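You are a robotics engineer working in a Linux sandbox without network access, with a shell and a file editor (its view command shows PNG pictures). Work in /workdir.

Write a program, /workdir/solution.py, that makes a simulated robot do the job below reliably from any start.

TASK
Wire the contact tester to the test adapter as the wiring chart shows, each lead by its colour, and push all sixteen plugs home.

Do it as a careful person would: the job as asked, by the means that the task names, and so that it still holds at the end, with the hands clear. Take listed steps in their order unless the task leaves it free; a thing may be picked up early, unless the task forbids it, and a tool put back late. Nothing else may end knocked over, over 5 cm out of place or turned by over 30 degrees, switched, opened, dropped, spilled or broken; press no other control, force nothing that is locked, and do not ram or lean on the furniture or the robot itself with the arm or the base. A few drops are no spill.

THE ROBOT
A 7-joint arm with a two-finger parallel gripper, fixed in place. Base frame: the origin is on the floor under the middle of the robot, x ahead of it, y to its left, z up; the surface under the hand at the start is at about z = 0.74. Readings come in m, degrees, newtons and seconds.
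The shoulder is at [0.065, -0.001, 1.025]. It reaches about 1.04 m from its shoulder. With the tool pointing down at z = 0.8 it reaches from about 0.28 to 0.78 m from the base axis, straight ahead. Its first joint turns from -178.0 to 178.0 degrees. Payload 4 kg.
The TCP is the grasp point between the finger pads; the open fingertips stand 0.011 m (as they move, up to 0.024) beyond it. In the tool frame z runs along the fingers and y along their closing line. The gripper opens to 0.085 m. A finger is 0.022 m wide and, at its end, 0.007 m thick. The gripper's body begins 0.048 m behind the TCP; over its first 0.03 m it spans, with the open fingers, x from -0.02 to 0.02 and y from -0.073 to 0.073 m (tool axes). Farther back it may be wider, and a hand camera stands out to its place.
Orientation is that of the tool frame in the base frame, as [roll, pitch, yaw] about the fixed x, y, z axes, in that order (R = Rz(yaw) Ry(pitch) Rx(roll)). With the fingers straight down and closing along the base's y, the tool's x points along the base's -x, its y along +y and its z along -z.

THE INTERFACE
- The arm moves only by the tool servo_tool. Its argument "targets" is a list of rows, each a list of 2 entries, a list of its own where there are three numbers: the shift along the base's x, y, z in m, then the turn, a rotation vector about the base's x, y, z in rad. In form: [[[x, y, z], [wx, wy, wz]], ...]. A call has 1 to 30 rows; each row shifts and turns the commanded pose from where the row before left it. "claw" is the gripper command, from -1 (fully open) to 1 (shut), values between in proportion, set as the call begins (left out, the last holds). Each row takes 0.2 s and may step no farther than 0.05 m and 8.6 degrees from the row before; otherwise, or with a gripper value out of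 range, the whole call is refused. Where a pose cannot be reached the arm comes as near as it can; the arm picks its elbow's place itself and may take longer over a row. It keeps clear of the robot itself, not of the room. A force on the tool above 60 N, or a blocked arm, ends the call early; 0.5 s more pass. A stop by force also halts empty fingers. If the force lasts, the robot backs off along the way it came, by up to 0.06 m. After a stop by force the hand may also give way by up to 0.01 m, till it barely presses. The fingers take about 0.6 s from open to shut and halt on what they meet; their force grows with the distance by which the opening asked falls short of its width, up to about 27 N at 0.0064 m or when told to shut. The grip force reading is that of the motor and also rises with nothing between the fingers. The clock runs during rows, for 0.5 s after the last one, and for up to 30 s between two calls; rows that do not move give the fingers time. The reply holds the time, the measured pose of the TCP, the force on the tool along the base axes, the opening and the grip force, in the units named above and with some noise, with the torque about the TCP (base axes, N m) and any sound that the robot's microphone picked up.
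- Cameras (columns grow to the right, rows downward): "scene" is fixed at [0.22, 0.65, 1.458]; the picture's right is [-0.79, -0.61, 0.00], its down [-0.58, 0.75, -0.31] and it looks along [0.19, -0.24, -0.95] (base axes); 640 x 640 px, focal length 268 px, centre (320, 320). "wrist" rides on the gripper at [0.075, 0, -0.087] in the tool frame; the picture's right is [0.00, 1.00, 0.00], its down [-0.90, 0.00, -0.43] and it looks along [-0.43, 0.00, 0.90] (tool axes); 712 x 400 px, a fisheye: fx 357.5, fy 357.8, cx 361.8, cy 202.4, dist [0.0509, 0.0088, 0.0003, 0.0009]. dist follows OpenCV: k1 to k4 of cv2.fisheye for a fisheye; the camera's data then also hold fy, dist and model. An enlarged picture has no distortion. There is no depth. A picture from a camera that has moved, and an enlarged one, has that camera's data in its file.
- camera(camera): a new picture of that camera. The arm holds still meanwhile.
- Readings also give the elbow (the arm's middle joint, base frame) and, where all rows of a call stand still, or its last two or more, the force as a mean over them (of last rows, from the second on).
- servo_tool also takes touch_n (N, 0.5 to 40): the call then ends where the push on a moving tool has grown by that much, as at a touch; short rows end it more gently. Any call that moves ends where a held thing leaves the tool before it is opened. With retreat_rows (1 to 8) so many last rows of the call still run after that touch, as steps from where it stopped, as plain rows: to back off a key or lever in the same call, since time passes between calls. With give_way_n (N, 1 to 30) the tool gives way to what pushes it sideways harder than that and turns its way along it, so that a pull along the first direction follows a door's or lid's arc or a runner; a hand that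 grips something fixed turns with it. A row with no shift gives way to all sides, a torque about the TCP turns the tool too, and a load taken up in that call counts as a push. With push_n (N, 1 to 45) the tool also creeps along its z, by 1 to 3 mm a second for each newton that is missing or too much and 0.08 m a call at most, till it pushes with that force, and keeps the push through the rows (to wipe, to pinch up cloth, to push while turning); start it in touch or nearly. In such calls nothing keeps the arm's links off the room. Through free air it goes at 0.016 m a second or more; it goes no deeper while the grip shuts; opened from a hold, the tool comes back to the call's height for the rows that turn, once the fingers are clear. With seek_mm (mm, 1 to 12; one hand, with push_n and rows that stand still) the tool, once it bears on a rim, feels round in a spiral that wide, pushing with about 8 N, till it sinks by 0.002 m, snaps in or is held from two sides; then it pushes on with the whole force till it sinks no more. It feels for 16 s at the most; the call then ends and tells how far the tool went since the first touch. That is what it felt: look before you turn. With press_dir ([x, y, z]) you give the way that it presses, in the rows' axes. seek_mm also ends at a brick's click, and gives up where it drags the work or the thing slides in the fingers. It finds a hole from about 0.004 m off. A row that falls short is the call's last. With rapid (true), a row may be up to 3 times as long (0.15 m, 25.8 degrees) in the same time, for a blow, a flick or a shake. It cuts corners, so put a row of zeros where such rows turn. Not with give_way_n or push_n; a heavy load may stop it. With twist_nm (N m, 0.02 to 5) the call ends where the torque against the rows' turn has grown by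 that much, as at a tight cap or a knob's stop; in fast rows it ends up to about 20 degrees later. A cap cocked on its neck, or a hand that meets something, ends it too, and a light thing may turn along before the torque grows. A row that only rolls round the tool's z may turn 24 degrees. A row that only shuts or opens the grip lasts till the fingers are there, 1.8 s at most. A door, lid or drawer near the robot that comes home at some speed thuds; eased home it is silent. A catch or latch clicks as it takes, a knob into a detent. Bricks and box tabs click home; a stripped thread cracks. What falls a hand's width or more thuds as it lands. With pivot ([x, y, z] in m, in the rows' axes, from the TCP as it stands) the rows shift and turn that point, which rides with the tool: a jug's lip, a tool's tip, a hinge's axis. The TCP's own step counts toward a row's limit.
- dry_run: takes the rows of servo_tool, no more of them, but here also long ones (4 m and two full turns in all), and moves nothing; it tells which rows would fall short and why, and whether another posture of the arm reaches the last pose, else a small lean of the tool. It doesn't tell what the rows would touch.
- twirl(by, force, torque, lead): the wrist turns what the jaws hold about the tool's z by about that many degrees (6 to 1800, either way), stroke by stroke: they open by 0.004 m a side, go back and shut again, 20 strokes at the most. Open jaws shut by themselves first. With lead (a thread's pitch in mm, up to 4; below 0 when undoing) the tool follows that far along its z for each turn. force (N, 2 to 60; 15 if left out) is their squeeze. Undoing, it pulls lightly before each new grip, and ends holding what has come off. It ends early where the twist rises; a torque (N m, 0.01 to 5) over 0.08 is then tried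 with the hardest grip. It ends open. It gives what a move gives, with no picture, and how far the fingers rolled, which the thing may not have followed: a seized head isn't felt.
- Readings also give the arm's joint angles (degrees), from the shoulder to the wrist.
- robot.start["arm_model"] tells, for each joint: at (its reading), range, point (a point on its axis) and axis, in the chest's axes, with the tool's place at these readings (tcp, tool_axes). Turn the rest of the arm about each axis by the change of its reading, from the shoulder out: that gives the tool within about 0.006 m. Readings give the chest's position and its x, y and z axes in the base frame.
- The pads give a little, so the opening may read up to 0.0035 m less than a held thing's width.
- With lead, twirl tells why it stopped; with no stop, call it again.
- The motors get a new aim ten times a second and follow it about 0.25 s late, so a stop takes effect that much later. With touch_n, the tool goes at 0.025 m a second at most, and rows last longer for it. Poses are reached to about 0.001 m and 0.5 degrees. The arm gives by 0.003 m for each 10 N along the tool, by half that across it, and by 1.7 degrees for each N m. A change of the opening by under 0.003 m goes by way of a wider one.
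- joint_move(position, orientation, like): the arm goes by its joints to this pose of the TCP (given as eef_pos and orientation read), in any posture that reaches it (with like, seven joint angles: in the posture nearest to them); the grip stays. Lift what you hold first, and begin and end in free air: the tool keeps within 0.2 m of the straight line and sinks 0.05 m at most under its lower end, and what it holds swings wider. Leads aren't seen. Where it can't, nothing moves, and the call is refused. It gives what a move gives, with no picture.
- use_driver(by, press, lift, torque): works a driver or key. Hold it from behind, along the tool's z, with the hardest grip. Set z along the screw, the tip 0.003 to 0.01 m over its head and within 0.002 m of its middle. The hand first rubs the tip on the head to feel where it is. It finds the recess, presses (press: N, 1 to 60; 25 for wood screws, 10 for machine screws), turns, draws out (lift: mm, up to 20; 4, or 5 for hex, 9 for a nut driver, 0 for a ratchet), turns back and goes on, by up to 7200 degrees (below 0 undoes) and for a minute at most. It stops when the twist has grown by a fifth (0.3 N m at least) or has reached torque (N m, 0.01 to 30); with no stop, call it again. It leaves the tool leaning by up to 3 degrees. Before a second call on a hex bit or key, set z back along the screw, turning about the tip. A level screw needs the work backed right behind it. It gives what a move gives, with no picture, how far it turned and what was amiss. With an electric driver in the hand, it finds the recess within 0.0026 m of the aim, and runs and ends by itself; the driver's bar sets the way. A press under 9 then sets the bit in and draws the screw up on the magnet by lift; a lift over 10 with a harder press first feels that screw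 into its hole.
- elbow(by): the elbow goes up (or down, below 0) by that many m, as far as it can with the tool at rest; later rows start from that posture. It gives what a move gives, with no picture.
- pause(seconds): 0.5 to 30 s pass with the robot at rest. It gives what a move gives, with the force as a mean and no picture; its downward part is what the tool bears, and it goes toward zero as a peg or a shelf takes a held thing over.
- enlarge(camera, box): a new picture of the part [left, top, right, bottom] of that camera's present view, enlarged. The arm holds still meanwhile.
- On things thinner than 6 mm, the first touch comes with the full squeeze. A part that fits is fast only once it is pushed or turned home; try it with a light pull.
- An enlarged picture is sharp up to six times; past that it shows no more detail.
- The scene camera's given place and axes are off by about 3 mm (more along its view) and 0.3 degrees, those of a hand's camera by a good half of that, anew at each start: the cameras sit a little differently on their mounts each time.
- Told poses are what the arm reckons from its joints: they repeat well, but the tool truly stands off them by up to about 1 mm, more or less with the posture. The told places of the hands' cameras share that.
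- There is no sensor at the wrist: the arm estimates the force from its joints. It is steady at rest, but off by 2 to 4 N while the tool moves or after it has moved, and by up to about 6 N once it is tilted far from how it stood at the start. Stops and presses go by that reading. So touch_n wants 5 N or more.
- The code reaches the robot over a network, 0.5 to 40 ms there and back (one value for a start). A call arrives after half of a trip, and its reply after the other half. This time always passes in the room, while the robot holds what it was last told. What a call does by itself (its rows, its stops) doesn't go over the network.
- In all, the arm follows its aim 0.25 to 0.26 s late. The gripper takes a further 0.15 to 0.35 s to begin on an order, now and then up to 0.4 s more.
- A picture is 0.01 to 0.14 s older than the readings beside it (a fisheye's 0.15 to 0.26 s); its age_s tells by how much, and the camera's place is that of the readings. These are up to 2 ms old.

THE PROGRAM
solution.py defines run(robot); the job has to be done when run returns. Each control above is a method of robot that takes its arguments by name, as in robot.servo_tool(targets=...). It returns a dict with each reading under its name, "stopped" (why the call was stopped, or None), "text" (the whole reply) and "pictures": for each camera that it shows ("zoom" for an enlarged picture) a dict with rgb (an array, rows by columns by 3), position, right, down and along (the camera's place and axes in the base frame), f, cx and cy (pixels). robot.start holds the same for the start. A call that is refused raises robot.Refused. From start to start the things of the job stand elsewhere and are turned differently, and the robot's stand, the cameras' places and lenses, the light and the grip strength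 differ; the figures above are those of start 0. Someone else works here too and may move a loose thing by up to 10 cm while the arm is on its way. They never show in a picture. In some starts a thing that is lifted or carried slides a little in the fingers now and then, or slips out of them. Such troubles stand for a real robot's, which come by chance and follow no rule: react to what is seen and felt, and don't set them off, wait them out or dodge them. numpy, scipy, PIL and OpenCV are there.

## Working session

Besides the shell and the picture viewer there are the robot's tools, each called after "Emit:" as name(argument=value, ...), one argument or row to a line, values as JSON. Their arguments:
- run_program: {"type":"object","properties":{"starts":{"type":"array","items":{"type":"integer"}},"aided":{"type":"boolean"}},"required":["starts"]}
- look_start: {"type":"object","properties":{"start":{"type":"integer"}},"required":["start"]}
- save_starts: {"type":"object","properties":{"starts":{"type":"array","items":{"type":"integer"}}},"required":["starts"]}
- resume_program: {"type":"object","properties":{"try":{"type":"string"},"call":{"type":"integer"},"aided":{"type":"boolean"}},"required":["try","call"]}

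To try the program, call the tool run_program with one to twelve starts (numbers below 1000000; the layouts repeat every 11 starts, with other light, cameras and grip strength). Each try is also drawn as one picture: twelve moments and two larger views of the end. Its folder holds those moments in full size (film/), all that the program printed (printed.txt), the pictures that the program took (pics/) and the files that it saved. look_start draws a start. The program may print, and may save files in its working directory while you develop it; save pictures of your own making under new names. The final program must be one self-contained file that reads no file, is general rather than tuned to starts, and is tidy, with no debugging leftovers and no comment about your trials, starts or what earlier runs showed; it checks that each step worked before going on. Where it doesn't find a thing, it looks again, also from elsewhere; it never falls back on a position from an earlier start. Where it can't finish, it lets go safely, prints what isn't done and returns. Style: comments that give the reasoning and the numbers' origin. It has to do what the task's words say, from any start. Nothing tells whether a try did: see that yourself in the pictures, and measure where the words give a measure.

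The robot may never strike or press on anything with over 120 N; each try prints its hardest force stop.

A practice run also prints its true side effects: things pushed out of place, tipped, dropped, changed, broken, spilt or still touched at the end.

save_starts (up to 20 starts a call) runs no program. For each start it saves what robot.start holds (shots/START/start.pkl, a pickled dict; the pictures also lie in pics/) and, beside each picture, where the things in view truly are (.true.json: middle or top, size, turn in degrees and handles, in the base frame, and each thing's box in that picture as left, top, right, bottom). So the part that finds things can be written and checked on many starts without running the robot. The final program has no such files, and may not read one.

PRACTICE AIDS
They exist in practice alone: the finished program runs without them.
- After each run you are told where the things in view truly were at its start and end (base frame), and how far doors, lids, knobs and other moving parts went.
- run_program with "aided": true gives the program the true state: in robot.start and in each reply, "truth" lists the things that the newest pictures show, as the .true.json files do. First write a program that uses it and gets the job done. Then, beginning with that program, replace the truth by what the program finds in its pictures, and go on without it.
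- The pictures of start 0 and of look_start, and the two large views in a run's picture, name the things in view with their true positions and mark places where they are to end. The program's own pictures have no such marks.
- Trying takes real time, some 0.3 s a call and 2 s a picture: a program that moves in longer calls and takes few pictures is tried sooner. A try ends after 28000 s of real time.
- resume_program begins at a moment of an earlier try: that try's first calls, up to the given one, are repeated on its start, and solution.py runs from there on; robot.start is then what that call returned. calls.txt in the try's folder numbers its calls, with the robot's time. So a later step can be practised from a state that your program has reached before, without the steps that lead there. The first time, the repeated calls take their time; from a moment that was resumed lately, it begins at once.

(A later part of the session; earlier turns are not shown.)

View /workdir/pics/a.png

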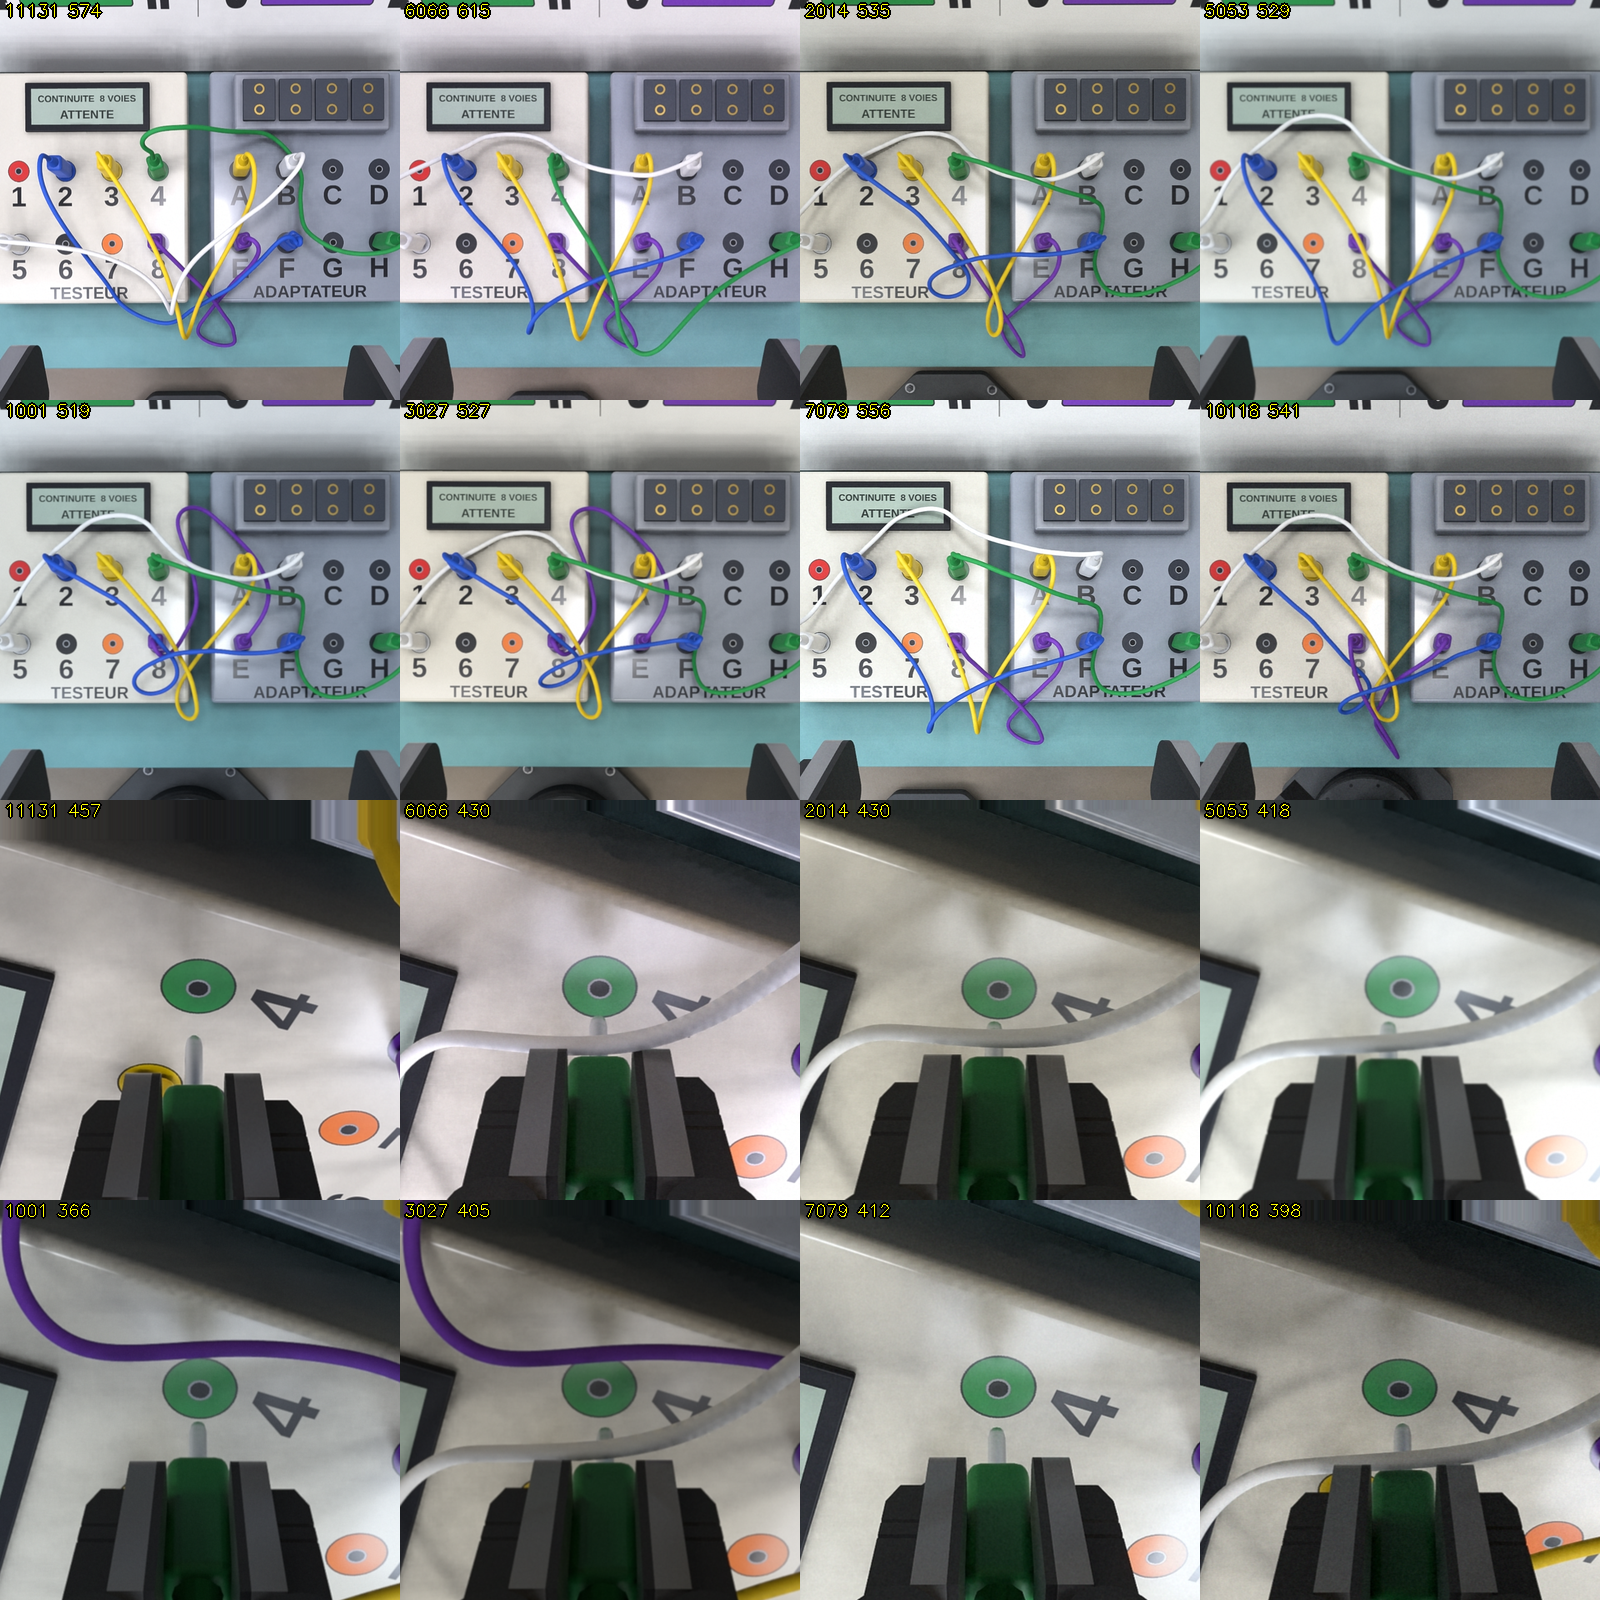

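```bash
cd /workdir; ls; ls dev src; wc -l src/*; cat dev/mk.sh; cat dev/e0.py
```

```text
dev
pics
runs
shots
solution.py
src
start0
dev:
aim.py
cl.py
e0.py
e1.py
e10.py
e11.py
e12.py
e13.py
e14.py
e15.py
e16.py
e17.py
e18.py
e19.py
e2.py
e3.py
e4.py
e5.py
e6.py
e7.py
e8.py
e9.py
ed.py
ed30.py
ed31.py
ed32.py
ed33.py
ed34.py
ed35.py
ed36.py
ed37.py
ed38.py
ed39.py
ed40.py
ed41.py
ed42.py
ed43.py
ed44.py
ed45.py
ev.sh
fa.py
final.py
final_solution.py
frames.pkl
g1.py
g10.py
g11.py
g12.py
g13.py
g14.py
g15.py
g16.py
g17.py
g18.py
g19.py
g2.py
g20.py
g21.py
g22.py
g3.py
g4.py
g5.py
g6.py
g7.py
g8.py
g9.py
hp.py
hq.py
hs.py
lg.sh
lib.py
lib0.py
lint.py
m.py
mk.sh
modes.py
picks.py
q.py
rep.py
res.py
sh.py
show.sh
src_v1
src_v2
src_v3
src_v4
src_v5
src_v6
src_v7
src_v8
src_v9
t.py
t10.py
t11.py
t12.py
t13.py
t2.py
t20.py
t21.py
t22.py
t23.py
t24.py
t25.py
t26.py
t27.py
t28.py
t3.py
t30.py
t31.py
t32.py
t33.py
t34.py
t35.py
t36.py
t37.py
t4.py
t5.py
t6.py
t7.py
t8.py
t9.py
th.py
tw.py
u.py
zz.py

src:
10_base.py
15_shapes.py
20_arm.py
25_see.py
30_bench.py
35_chart.py
40_plugs.py
50_work.py
60_job.py
90_dev.py
   160 src/10_base.py
    82 src/15_shapes.py
   268 src/20_arm.py
    97 src/25_see.py
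   127 src/30_bench.py
    68 src/35_chart.py
   449 src/40_plugs.py
   767 src/50_work.py
   292 src/60_job.py
    43 src/90_dev.py
  2353 total
#!/bin/bash
cd /workdir; cat src/[1-8]*.py src/90_dev.py $1 > solution.py; python3 -m pyflakes solution.py 2>/dev/null | head; python3 -c "import ast;ast.parse(open('solution.py').read())"
```

```bash
cd /workdir; cat src/50_work.py
```

```text
# ---------------------------------------------------------------------------
# Handling plugs
# ---------------------------------------------------------------------------
# A plug lies level but goes in upright, so it is swivelled in the fingers till it points nearly
# along them. At this pitch the camera still sees the pin, and stays above the plugged wires.
WORK_PITCH = 12.0
STEEPEST_PITCH = 108    # beyond it, the camera would hit the box while the plug is swivelled
LIGHT_GRIP = 0.011      # an opening 2 mm under a plug's width squeezes it with about 8 N
FLOOR_Z = PANEL_Z - 0.0006      # the rings stand a little proud of what the pin feels
PICK_OPENING = 0.022    # 4.5 mm of play beside a plug, and room to its twin
WALL_ROOM, PLUG_ROOM = 0.038, 0.020     # what a finger needs from a plug's axis to a wall, or to a plug
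OVER_WIRES = 0.135      # plugged wires arch up to about 0.12 above the mat
WIRES_TAUT = 0.24       # a plugged wire that hangs on the hand is taut before the TCP is so high
LEAD_REACH = 0.30       # between the plugs' tails; the wire is 0.40 long
LEAD_HANG = 0.43        # from a held plug's tail down to the other one's tip
LOOP = 0.17             # from the plugs of a lead that lies folded to its bend
SIDES = np.array([(-0.13, -0.01, 0), (0.45, -0.01, 0)])     # the open mat beside the boxes
Grasp = collections.namedtuple("Grasp", "cost p R opening")
STANDING_HOLD = Plug(np.array([-0.002, 0, 0.020]), pitched(WORK_PITCH))     # for drawing one out


def side_of(place):
    return SIDES[int(place[0] > PANEL_MIDDLE[0])]


def grip_point(pitch):
    """The tool-frame place of the middle of a plug's body, held with its axis `pitch` degrees
    from the tool's z toward x. The pads' leading corner reaches 4.5 mm past the axis, which is
    2 mm short of the mat, and their tips stay behind the body's front."""
    c, s = np.cos(np.radians(pitch)), np.sin(np.radians(pitch))
    x = -0.0085 * c * np.sign(s)
    z = fingertip(2 * BODY_SIDE) - (0.0045 - (0.011 - abs(x)) * abs(c)) / abs(s)
    return np.stack([x + 0.001 * s * c, 0 * x, z + 0.001 * c * c], axis=-1)


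class Worker:
    """What the hand does with a plug. It chooses its poses from a grid, by a cost in which each
    divisor is the deviation that counts as one drawback, and 100 rules a pose out."""

    def __init__(self, arm):
        self.arm = arm
        self.plugged = {}       # socket name: colour
        self.flats = {}         # socket name: the heading of its plug's flats
        self.unsure = False     # did touch and sight disagree about a plug's seat?
        self.misses = []        # grasps that didn't work
        self.held = None        # the plug in the fingers, in the tool frame
        self.swivels = 0        # since it was taken
        self.lying = np.zeros((0, 3))   # points of the other leads that lie on the mat
        self.ways = itertools.cycle([EX, -EX, EY, -EY])     # in which to drag a wire off a socket

    def standing(self):
        """Points on the plugs that stand in their sockets."""
        shape = np.column_stack(grid([-0.006, 0.006], [-0.006, 0.006], [0.015, 0.03, 0.045]))
        return np.vstack([np.zeros((0, 3))] + [SOCKETS[name] + shape for name in self.plugged])

    def arches(self):
        """Points where the wires of the standing plugs may arch."""
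        shape = np.column_stack(grid([-0.024, 0, 0.024], [-0.024, 0, 0.024], [0.05, 0.07]))
        return np.vstack([np.zeros((0, 3))] + [SOCKETS[name] + shape for name in self.plugged])

    # ----- getting about -----

    def route(self, p, R, height=OVER_WIRES, point=None):
        """Stations to a tool pose: up, across with `point` (the fingertips if None) at that
        height or more, and down. If the straight way isn't free, it bends toward the robot."""
        arm = self.arm
        point = fingertip(0) * UP if point is None else point
        ends = [arm.drawn_in(q + UP * max(0, height - (q + Q @ point)[2]), Q) for q, Q in (arm.aim, (p, R))]
        across = arm.path(ends[1:], point, start=ends[0])
        options = []
        for inward, up in itertools.product((0, 0.04, 0.08, 0.13, -0.05, -0.1), (0, 0.05)):
            vias = [(q + up * UP + inward * unit((arm.shoulder - q) * [1, 1, 0]), Q)
                    for q, Q in (across[len(across) // 4], across[len(across) * 3 // 4])]
            stations = [ends[0]] + (vias if inward or up else []) + [ends[1]]
            ps, Rs = map(np.array, zip(*arm.path(stations[1:], point, start=ends[0])))
            room = min(arm.ease(ps, Rs).min() + 0.1, (clearance(ps, Rs, arm.opening).min() - 0.005) / 0.01,
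                       1 - 2 * crowding(ps, Rs, hand_boxes(arm.opening), self.arches()).max() ** 0.5)
            options.append((room, stations))
            if room > 0:
                break
        room, stations = max(options, key=lambda option: option[0])
        if room < 0: log("ROUTE tight", room)  #D
        return stations + [(p, R)]

    def go(self, p, R, height=OVER_WIRES, point=None, **options):
        point = fingertip(0) * UP if point is None else point
        self.arm.travel(self.route(p, R, height, point), point, feel=self.held is not None, **options)

    def passable(self, p, R, opening, shifts):
        """For tool poses: are they within reach and clear of things, with each of these shifts?"""
        ok = np.ones(len(p), bool)
        for shift in shifts:
            ok[ok] = self.arm.ease(p[ok] + shift, R[ok]) > 0.05
            ok[ok] = clearance(p[ok] + shift, R[ok], opening) > 0.0005
            ok[ok] = crowding(p[ok] + shift, R[ok], hand_boxes(opening), self.standing()) == 0
        return ok

    def roll_to(self, p, R):
        """How far joint 7 has to turn to reach these poses."""
        return abs(self.arm.posture(p, R)[1][6] - self.arm.posture(*self.arm.aim)[1][6])

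    def untwist(self):
        """Gets a contorted arm back into its usual posture. A joint move swings wide, so it starts
        high and far from the chart."""
        arm = self.arm
        if arm.contorted():
            log("CONTORTED", arm.joints)  #D
            place = np.clip(arm.aim[0], (-0.1, -0.15, 0.32), (0.4, -0.05, 0.4))
            arm.move(place, step=0.02)
            arm.change_posture(*arm.within_reach(place, np.zeros(3), tool_axes(90.0, 75.0)))

    def survey(self, target, sight=-UP, distance=0.37, wide=EY):
        """Two views of a place, 9 cm apart, as nearly as the arm can along `sight` and with
        the picture's width along `wide`."""
        arm = self.arm
        self.untwist()
        heading, dip = grid(np.arange(-60, 250, 10.0), np.arange(25, 101, 5.0))
        R = tool_axes(heading, dip)
        p = arm.viewpoint(target, distance, R, above=11)[0]
        looking = unit(target - p - R @ arm.mount[0])
        # Shifted both across and along the picture, so that edges of any direction give depth.
        shift = 0.04 * R[..., 1] + 0.02 * level(heading)
        ease = np.minimum(arm.ease(p - shift, R), arm.ease(p + shift, R))
        room = np.minimum(clearance(p - shift, R, FULL_OPENING), clearance(p + shift, R, FULL_OPENING))
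        cost = (np.degrees(np.arccos(looking @ unit(sight))) / 10 + self.roll_to(p, R) / 90 - ease
                + 2 * norm(np.cross(R[..., 1], wide))
                + 100 * ((ease < 0.1) | (room < 0.02) | (p[:, 2] < OVER_WIRES + 0.01)))
        i = cost.argmin()
        log("survey", target, heading[i], dip[i], cost[i])  #D
        views = []
        for place in sorted([p[i] - shift[i], p[i] + shift[i]], key=lambda q: norm(q - arm.aim[0])):
            self.go(place, R[i], opening=FULL_OPENING)
            views.append(arm.look(target))
        return views

    # ----- picking up -----

    def plan_grasp(self, colour, plug, clutter):
        """The best tool pose for a plug. Square grips with the pin toward the camera are preferred;
        failing that any will do, even askew (the closing pads turn the plug) or leaning sideways."""
        arm = self.arm
        steep = abs(plug.axis[2]) > 0.7
        pitch, skew, lean, lift = grid(
            [30, 45, 55, 65, 75, 90, 100, 112, 124, 135, -55, -65, -75, -90, -100],
            [0, -15, 15, -28, 28, -40, 40],
            np.arange(-180, 180, 20) if steep else np.arange(-40, 41, 10), [0, 0.002, 0.004])
        down = turn(np.radians(lean)[:, None] * plug.axis) @ unit(
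            np.cross(np.cross(UP + 1e-3 * EX, plug.axis), plug.axis))
        ahead = turn(np.radians(skew)[:, None] * down) @ plug.axis
        a = np.radians(abs(pitch))[:, None]
        z = ahead * np.cos(a) + down * np.sin(a)
        x = (ahead * np.sin(a) - down * np.cos(a)) * np.sign(pitch)[:, None]
        R = np.stack([x, np.cross(z, x), z], axis=-1)
        p = plug.centre - lift[:, None] * down - np.einsum("nij,nj->ni", R, grip_point(pitch))
        opening = PICK_OPENING + 0.00035 * abs(skew)
        ease = arm.ease(p, R)
        # A flat hand leaves less to swivel, but presses on a wire that arches up to a socket.
        liked = 86 if colour in self.plugged.values() else 60
        cost = (abs(abs(pitch) - liked) / 20 + 4 * (pitch < 0) + (skew / 16) ** 2
                + lift / 0.0012 + 3 * (1 - ease) + (0 if steep else abs(lean) / 6))
        cost += 2 * (abs(pitch) > 90) + 4 * (pitch > STEEPEST_PITCH)
        for miss in self.misses:
            cost += 3 * (norm(p - miss.p) < 0.02) * (1 + (norm(turn_of(R @ miss.R.T)) < 0.3))
        ok = np.nonzero((ease > 0.05) & (z[:, 2] < -0.3))[0]
        wires, plugs = (points[norm(points - plug.centre) < 0.15] for points in clutter.around(plug))
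        for width in np.unique(opening[ok]):
            i = ok[opening[ok] == width]
            for rise in (0, 0.03, 0.06):
                cost[i] += 100 * (clearance(p[i] + rise * UP, R[i], width) < 0.0005)
                i = i[cost[i] < 100]
            boxes = hand_boxes(width)
            between = (-0.011, -width / 2 - 0.007, -0.014, 0.011, width / 2 + 0.007, 0.023)
            cost[i] += np.minimum(crowding(p[i], R[i], boxes, plugs), 20) * 0.7
            cost[i] += np.minimum(crowding(p[i], R[i], between, wires), 6) * 0.7
            cost[i] += 100 * crowding(p[i], R[i], boxes, self.standing())
            cost[i] += 2 * np.sqrt(crowding(p[i], R[i], boxes, self.arches()))
        if not len(ok) or cost[ok].min() >= 100:
            return None
        i = ok[cost[ok].argmin()]
        log("  grasp", plug, "pitch", pitch[i], "skew", skew[i], "lean", lean[i], "lift", lift[i], "ease", ease[i], "cost", cost[i])  #D
        return Grasp(cost[i], p[i], R[i], opening[i])

    def descend(self, p):
        """Lowers the fingers to a place near the mat. Returns how far above it they met something."""
        arm = self.arm
        met = arm.move(p, step=0.004, touch_n=6)
        short = arm.pose[0][2] - p[2]
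        if met:
            log("  touched", short)  #D
            arm.move(arm.pose[0] + 0.001 * UP)
        elif short > 0.001:     # friction in the joints
            arm.move(arm.aim[0] + p - arm.pose[0])
        return short if met else 0.0

    def pick(self, colour, plug, grasp, clutter, views):
        """Takes a plug that the survey found, after a last look from just above it."""
        arm = self.arm
        self.go(grasp.p + 0.055 * UP, grasp.R, opening=0.05)
        close = arm.look(plug.centre, 260)
        plug = sharpen_plug(views + [close], refine_plug(plug_scorer(views + [close], colour), plug))
        play = np.column_stack(grid(*[[-0.0015, 0, 0.0015]] * 3))   # the views disagree that much
        still = plug_scorer([close], colour)(plug.centre + play, plug.axis + 0 * play, 1).max()
        log("  close", plug, still)  #D
        if still < 0.4 or plug.score < 0.35:
            raise Trouble("the plug is no longer where it was seen")
        grasp = self.plan_grasp(colour, plug, clutter)
        if grasp is None:
            raise Trouble("the fingers can't get at the plug")
        self.misses.append(grasp)       # till it has worked
        arm.grip(grasp.opening)
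        self.go(grasp.p + 0.018 * UP, grasp.R, height=plug.centre[2] + 0.03)
        short = self.descend(grasp.p)
        if 0.003 < short < 0.009:   # on a pin or a wire beside the plug; narrower, they may slip past
            arm.grip(0.016)
            short = self.descend(grasp.p)
        if short > 0.005:
            raise Trouble("something lies under the fingers")
        arm.grip(LIGHT_GRIP)    # the plug, and what lies against it, settle before the full squeeze
        arm.grip(0)
        log("  gripped", arm.opening, arm.pose[0] - grasp.p, arm.force, arm.joints, arm.reply["finger_force"])  #D
        self.expect_plug()
        self.held, self.swivels = plug.gripped(*arm.pose), 0
        if not in_the_open(plug.centre):
            try:
                arm.travel([(arm.aim[0] + 0.14 * UP, arm.aim[1])], step=0.015, feel=True)
            except Snag:        # a plugged wire is in the grip too, so the plug goes back
                arm.move(grasp.p + 0.01 * UP, step=0.008, touch_n=6)
                self.held = None
                raise

    def tow(self, plug, wire, clutter):
        """Takes a plug that the fingers can't get round to a free place, by pinching its wire at one
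        of the given points. Returns whether it did."""
        arm, opening = self.arm, 0.012
        if len(wire) < 6 or not in_the_open(plug.centre):
            return False
        at, flip, skew, dip, aside = grid(np.arange(4, len(wire) - 1), [0, 180], [0, -15, 15, -30, 30],
                                          np.arange(40, 111, 10.0), [0, -0.002, 0.002])
        R = tool_axes(heading_of(wire[at - 1] - wire[at + 1]) + flip + skew, dip)
        # The pads' lowest edge goes right down to the mat, since the wire is only 3 mm thick.
        edge = fingertip(opening) * UP - np.clip(0.1 * R[:, 2, :1], -0.011, 0.011) * EX
        p = wire[at] * [1, 1, 0] + aside[:, None] * R[..., 1] - np.einsum("nij,nj->ni", R, edge)
        cost = abs(dip - 90) / 25 + abs(skew) / 12 + at / 10 + abs(aside) / 0.002 + 3 * (1 - arm.ease(p, R))
        ok = np.nonzero(self.passable(p, R, opening, [0.001 * UP, 0.03 * UP, 0.06 * UP]))[0]
        points = np.vstack([clutter.wires, clutter.plugs])
        away = norm(points[:, None] - wire).min(axis=1)
        cost[ok] += crowding(p[ok], R[ok], hand_boxes(opening), points[(away > 0.0045) & (away < 0.08)])
        if not len(ok) or cost[ok].min() > 8.5:
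            return False
        i = ok[cost[ok].argmin()]
        ends = p[i] + self.free_spots(side_of(plug.centre), clutter.plugs) - plug.centre * [1, 1, 0]
        ends = ends[self.passable(ends, R[[i] * len(ends)], opening, [0.015 * UP, 0.06 * UP])]
        log("TOW", at[i], flip[i], skew[i], dip[i], aside[i], cost[i], ends[:1] - p[i])  #D
        if not len(ends):
            return False
        self.go(p[i] + 0.02 * UP, R[i], opening=opening)
        arm.move(p[i] - 0.003 * UP, step=0.003, touch_n=7)
        arm.grip(0)
        log("  pinched", (arm.pose[0] - p[i]) * 1000, arm.opening, arm.force); arm.look(wire[at[i]])  #D
< truncated lines 260-494 >
...S_TAUT))
        for roll in (0, 70, -70, 140, -140):
            Q = turn(np.radians(roll) * UP) @ R
            stations = [(p, R), (over, R)]
            if roll:
                stations = [(over, arm.aim[1]), arm.within_reach(over, np.zeros(3), Q)]
            stations.append(arm.within_reach(high, np.zeros(3), Q))
            with contextlib.suppress(Snag):
                return arm.travel(stations, step=0.015, rest=0, feel=True)

    # ----- plugging in -----

    def plan_stance(self, name, held, anchor, entry=0.0):
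        """Tool axes with a held plug upright over a socket, and room for the hand `entry` farther
        ahead too. The wire leaves the hand at the back, so that should be toward the lead's other
        end, in socket `anchor` or on the mat; the camera should look past the standing plugs."""
        arm = self.arm
        heading = np.arange(-180, 180, 5.0)
        trailing = heading_of(SOCKETS[name] - (SOCKETS[anchor] if anchor else side_of(SOCKETS[name])))
        R = tool_axes(heading, np.full_like(heading, 90 + pitch_of(held)))
        p = SOCKETS[name] - R @ held.at(BODY_HALF)
        ahead = p + entry * level(heading)
        ease = np.minimum(arm.ease(p, R), arm.ease(ahead + 0.11 * UP, R))
        boxes, standing = hand_boxes(PICK_OPENING), self.standing()
        standing = standing[norm((standing - SOCKETS[name])[:, :2]) > 0.01]
        sight = (0.01, -0.012, -0.06, 0.06, 0.012, 0.06)
        cost = (3 * (1 - ease) + (wrap(heading - trailing) / 60) ** 2 + 100 * (ease < 0)
                + 100 * (clearance(ahead + 0.015 * UP, R, PICK_OPENING) < 0.005)
                + 5 * np.maximum(crowding(p, R, boxes, standing), crowding(ahead, R, boxes, standing))
                + 0.3 * np.sqrt(crowding(p, R, boxes, standing + 0.03 * UP))
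                + 0.6 * np.sqrt(crowding(p, R, sight, np.vstack([standing, standing + 0.03 * UP]))))
        if name in self.plugged:
            cost += 4 * np.sin(2 * np.radians(heading - self.flats[name])) ** 2
        for miss in self.misses:
            cost += 5 * (norm(p - miss.p) < 0.02) * (norm(turn_of(R @ miss.R.T)) < 0.7)
        i = cost.argmin()
        log("  stance", name, heading[i], ease[i], cost[i])  #D
        return R[i]

    def arc(self, p, R, anchor):
        """Goes to a pose over the wires in a high arc round the lead's other plug, so that no slack
        trails through the standing plugs. The hand rolls at the top, where the wire hangs below it
        and can't get over a knuckle or the camera."""
        arm, tail = self.arm, self.held.at(TAIL_END)
        q, Q = arm.aim
        start = q + Q @ tail
        places = np.linspace(start, p + R @ tail, 7)[[0, 0, 1, 2, 3, 4, 5]]
        away = norm((places - SOCKETS[anchor])[:, :2])
        rise = np.sqrt(np.maximum(LEAD_REACH ** 2 - away ** 2, 0.1 ** 2))
        places[:, 2] = PANEL_Z + BODY_HALF - TAIL_END + rise
        places[:2, 2] = np.maximum((0.1, 0.17), start[2])
        top = 2 + rise[2:].argmax()
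        stations = ([arm.within_reach(place, tail, Q) for place in places[:top + 1]]
                    + [arm.within_reach(place, tail, R) for place in places[top:]])
        try:
            arm.travel(stations + [(p, R)], tail, step=0.02, feel=True)
        except Snag:    # the straight way needs less slack
            self.go(p, R, point=self.held.at(PIN_END), step=0.02)

    def carry(self, name, anchor):
        """Brings the pin over a socket. A lead that spans less than half its length is lowered
        nearer the robot first, so that its loop hangs down in front, where no plug can pinch it."""
        R, tip = self.plan_stance(name, self.held, anchor), self.held.at(PIN_END)
        p = SOCKETS[name] + (OVER_WIRES - PANEL_Z) * UP - R @ tip
        spare = 0.2 - norm(SOCKETS[name] - SOCKETS[anchor]) if anchor else 0
        if spare > 0:
            self.arc(*self.arm.within_reach(p - spare * EY, np.zeros(3), R), anchor)
            self.arm.look(SOCKETS[anchor] - 0.05 * EY); shot(self.arm)  #D
            self.arm.travel([(p, R)], tip, step=0.02, feel=True)
        elif anchor:
            self.arc(p, R, anchor)
        else:
            self.go(p, R, point=tip, step=0.02)
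        self.expect_plug()

    def pin_tip(self):
        p, R = self.arm.pose
        return p + R @ self.held.at(PIN_END)

    def heading(self):
        return heading_of(self.arm.aim[1][:, 0])

    def upright(self, spot, held=None):
        """The tool pose, at its present heading, with the plug upright and its tip at a spot."""
        held = held or self.held
        R = tool_axes(self.heading(), 90 + pitch_of(held))
        return spot - R @ held.at(PIN_END), R

    def peck(self, spot):
        """Lowers the pin on a spot till it meets something; returns the height of its tip."""
        arm = self.arm
        p, R = self.upright(spot + 0.008 * UP)
        if self.pin_tip()[2] < PANEL_Z + 0.003:
            arm.move(np.append(arm.aim[0][:2], p[2]), step=0.008)
        arm.move(p, R, step=0.006)
        # Friction in the joints leaves the arm a millimetre or two off, so it corrects on the way.
        for _ in range(2):
            arm.move(arm.aim[0] - 0.7 * (self.pin_tip() - spot) * [1, 1, 0] - 0.002 * UP)
        error = (self.pin_tip() - spot) * [1, 1, 0]
        arm.move(arm.aim[0] - 0.7 * error - 0.022 * UP, step=0.0025, touch_n=8)
        log("  peck", (error * 1000).round(1), ((self.pin_tip() - spot) * 1000).round(1), arm.force.round(1), bool(arm.reply["stopped"]))  #D
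        return self.pin_tip()[2]

    def find_hole(self, name, pinched, raking):
        """Gets the pin a few millimetres into a socket. It first removes a wire that was `pinched`
        there or, if `raking`, one that it sees. Returns the socket's place as seen from here, or None."""
        arm, socket = self.arm, SOCKETS[name]
        arm.move(*self.upright(socket + 0.016 * UP), step=0.015, rest=2)
        view = self.check_held(0.6, 270)
        if not self.straight():
            return None
        px = find_ring(view, socket, 0.004)
        if px is not None:
            socket = view.at_height(px, PANEL_Z)
        log("  ring", None if px is None else ((socket - SOCKETS[name]) * 1000).round(1))  #D
        ahead, aside = level(self.heading()), level(self.heading() + 90)
        # A touch beside the hole tells how far the tip really is from the camera.
        floor = self.peck(socket + 0.006 * aside)
        if not arm.reply["stopped"]:
            return None
        sight = unit(self.held.at(PIN_END) - arm.mount[0])
        if abs(floor - PANEL_Z - 0.003) > 0.001:        # else it may stand on a wire
            shift = sight * (FLOOR_Z - floor) / (arm.pose[1] @ sight)[2]
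            self.held = Plug(self.held.centre + shift, self.held.axis)
        if pinched:
            self.drag_across(socket)
        elif raking and wire_across(view, socket, RING_R + 0.002):
            self.rake(socket)
        for a, b in [(0, 0), (1, 0), (-1, 0), (0, 1), (0, -1), (2, 0), (-2, 0)]:
            if self.peck(socket + 0.0025 * (a * ahead + b * aside)) < PANEL_Z - 0.004:
                return socket
        return None

    def rake(self, socket):
        """Pushes wires away from a socket with the pin, so that the plug won't pinch them."""
        arm = self.arm
        arm.move(np.append(arm.aim[0][:2], self.upright(socket + 0.006 * UP)[0][2]), step=0.006)
        places = [socket + 0.006 * UP, socket + 0.0015 * UP]
        for way in (0.02 * EY, -0.02 * EY, 0.016 * EX, -0.016 * EX):    # the neighbours are near in x
            places += [socket + 0.005 * unit(way) + 0.0008 * UP, socket + way + 0.0008 * UP, places[1]]
        arm.follow(arm.path([self.upright(place) for place in places], step=0.008))
        log("  rake")  #D

    def drag_across(self, socket):
        """Draws a wire that springs back from raking right across the hole, to the side that it
        tends to. It tries one way after another, till the place for the plug's body is seen clear."""
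        arm = self.arm
        for way in itertools.islice(self.ways, 5):
            places = socket + np.array([(-14, 30), (-14, 0.5), (19, 0.5), (0, 18)]) @ [way, UP] / 1000
            arm.follow(arm.path([self.upright(place) for place in places], step=0.006), rest=1)
            across = wire_across(arm.look(socket, 270), socket, BODY_SIDE + 0.0003)
            log("  DRAG", way, across)  #D
            if not across:
                return

    def push(self):
        """Pushes the held plug the rest of the way. Returns whether it was heard to snap and went
        as deep as its pin is long."""
        arm = self.arm
        # It takes about 17 N, for which the arm gives 5 to 10 mm.
        rest = PIN_LENGTH - (PANEL_Z - self.pin_tip()[2])
        arm.move(arm.pose[0] - (rest + 0.013) * UP, step=0.003, touch_n=24)
        log("  push", ((self.pin_tip()[2] - PANEL_Z) * 1000).round(1), arm.force.round(1), arm.heard, bool(arm.reply["stopped"]), arm.opening, arm.reply["finger_force"])  #D
        home = "snap" in arm.heard and self.pin_tip()[2] < PANEL_Z - PIN_LENGTH + 0.0002
        arm.unload()
        return home

    def press(self, name, socket):
        """Presses on the shoulders of a standing plug, where the fingers can't slide. Starts and
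        ends with open fingers round the plug. Returns whether they got as low as a plug that is
        home lets them; if not, a wire may lie under the plug, or just under a fingertip."""
        arm = self.arm
        home = socket + (2 * BODY_HALF + fingertip(0.009)) * UP
        arm.move(home + 0.016 * UP, tool_axes(self.heading(), 90.0), step=0.01)
        arm.grip(0.009)     # the tail's root is that thick
        arm.move(home - 0.014 * UP, step=0.0025, touch_n=28)
        log("  hard", ((arm.pose[0] - home) * 1000).round(1), arm.force.round(1), arm.heard, bool(arm.reply["stopped"]), arm.opening)  #D
        # So hard a press squashes a pinched wire flat, so the height is taken by a light touch.
        arm.move(arm.pose[0] + 0.006 * UP)
        arm.move(home - 0.006 * UP, step=0.001, touch_n=6)
        short = arm.pose[0][2] - home[2]
        log("  press", ((arm.pose[0] - home) * 1000).round(1), arm.force.round(1), arm.heard, bool(arm.reply["stopped"]), arm.opening)  #D
        if short < -0.004:
            del self.plugged[name]
            raise Trouble(f"no plug stands in socket {name}")
        arm.move(arm.pose[0] + 0.003 * UP)
        arm.grip(PICK_OPENING)
        arm.move(*self.upright(socket - PIN_LENGTH * UP, STANDING_HOLD), step=0.008)
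        return short < HOME_GAP

    def seen_home(self, socket):
        """Does a picture from between the open fingers show the plug home? None if it can't tell."""
        profile, ring = seat_profile(self.arm.look(socket + BODY_HALF * UP, 220), socket, 0.0015)
        gap = GAPS[profile.argmax()]
        log("  seat", gap * 1000, profile.max(), profile[GAPS < HOME_GAP].max(), ring, seat_profile.last * 1000)  #D
        # Wires in the line of sight and glare can fake fits of up to 0.55.
        if gap < HOME_GAP and min(profile.max(), ring) > 0.55:
            return True
        return False if gap > PROUD_GAP and profile.max() > 0.62 else None

    def check_seat(self, name, socket, felt_home):
        """May a plug stay as it was just pushed in? It snaps even with a wire pinched under it."""
        seen = self.seen_home(socket) if felt_home else False
        if seen or self.press(name, socket):
            return True
        again = self.seen_home(socket)
        verdict = seen if again is None else again
        self.unsure |= verdict is None
        return verdict is not False

    def insert(self, colour, name, anchor, pinched=False):
        """Brings the held plug to a socket and pushes it home. If it has `pinched` a wire, it is
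        drawn out again and the wire dragged away."""
        for attempt in range(5):
            self.expect_plug()
            self.straighten(anchor)
            if norm((self.pin_tip() - SOCKETS[name]) * [1, 1, 0.3]) > 0.02:
                self.carry(name, anchor)
            socket = self.find_hole(name, pinched, raking=attempt == 0)
            if socket is None:
                pinched = False     # moving a wire may be what shifted the plug in the fingers
                continue
            felt_home = self.push()
            if not felt_home and self.pin_tip()[2] > PANEL_Z - PIN_LENGTH / 2:
                continue        # the plug gave way in the fingers, and wouldn't stand by itself
            self.flats[name] = self.heading() + rolls(self.arm.opening)[0]
            self.arm.grip(PICK_OPENING)
            self.plugged[name], self.held = colour, None
            if self.check_seat(name, socket, felt_home) or attempt == 4:
                self.let_go()
                self.arm.look(SOCKETS[name], 300)  #D
                log("RESULT", colour, name, "home")  #D
                return
            self.unplug(name)
            pinched = True
        raise Trouble("the pin didn't find its socket")

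    def straddle(self, name, anchor):
        """Gets the fingers round a standing plug. They go down shut beside it and open only there, so
        that no wire that arches over the plug gets between them. If one does, they try another side."""
        arm, entry = self.arm, 0.021    # half a finger's and half a plug's width, with some play
        for attempt in range(3):
            R = self.plan_stance(name, STANDING_HOLD, anchor, entry)
            p = SOCKETS[name] - R @ STANDING_HOLD.at(BODY_HALF)
            beside = p + entry * unit(R[:, 0] * [1, 1, 0])
            self.go(beside + 0.08 * UP, R, opening=0)
            arm.move(beside + 0.004 * UP, step=0.008, touch_n=SNAG_N)
            arm.grip(PICK_OPENING)
            arm.move(p, step=0.005, touch_n=SNAG_N)
            log("  straddle", (arm.pose[0] - p) * 1000); arm.look(SOCKETS[name], 300)  #D
            if norm(arm.pose[0] - p) < 0.006:
                arm.grip(0)
                if arm.opening < 2 * BODY_SIDE + 0.0015 or attempt == 2:
                    return
            self.misses.append(Grasp(0, p, R, 0))
            self.let_go()
        raise Trouble(f"the fingers can't get at socket {name}")

    def unplug(self, name):
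        """Draws out the standing plug that is between the fingers."""
        arm = self.arm
        arm.grip(0)
        log("  unplug", arm.opening)  #D
        self.held = Plug(SOCKETS[name] + BODY_HALF * UP, -UP).gripped(*arm.pose)
        # Should it slip from the fingers, it may well stay in the socket: an inspection will tell.
        alarms, self.unsure = (arm.popped, self.unsure), True
        self.expect_plug()
        arm.move(arm.aim[0] + 0.03 * UP, step=0.004, touch_n=30)
        log("  unplugged", arm.heard, arm.force, arm.opening)  #D
        self.expect_plug()
        del self.plugged[name]
        (arm.popped, self.unsure), self.swivels = alarms, 0
```

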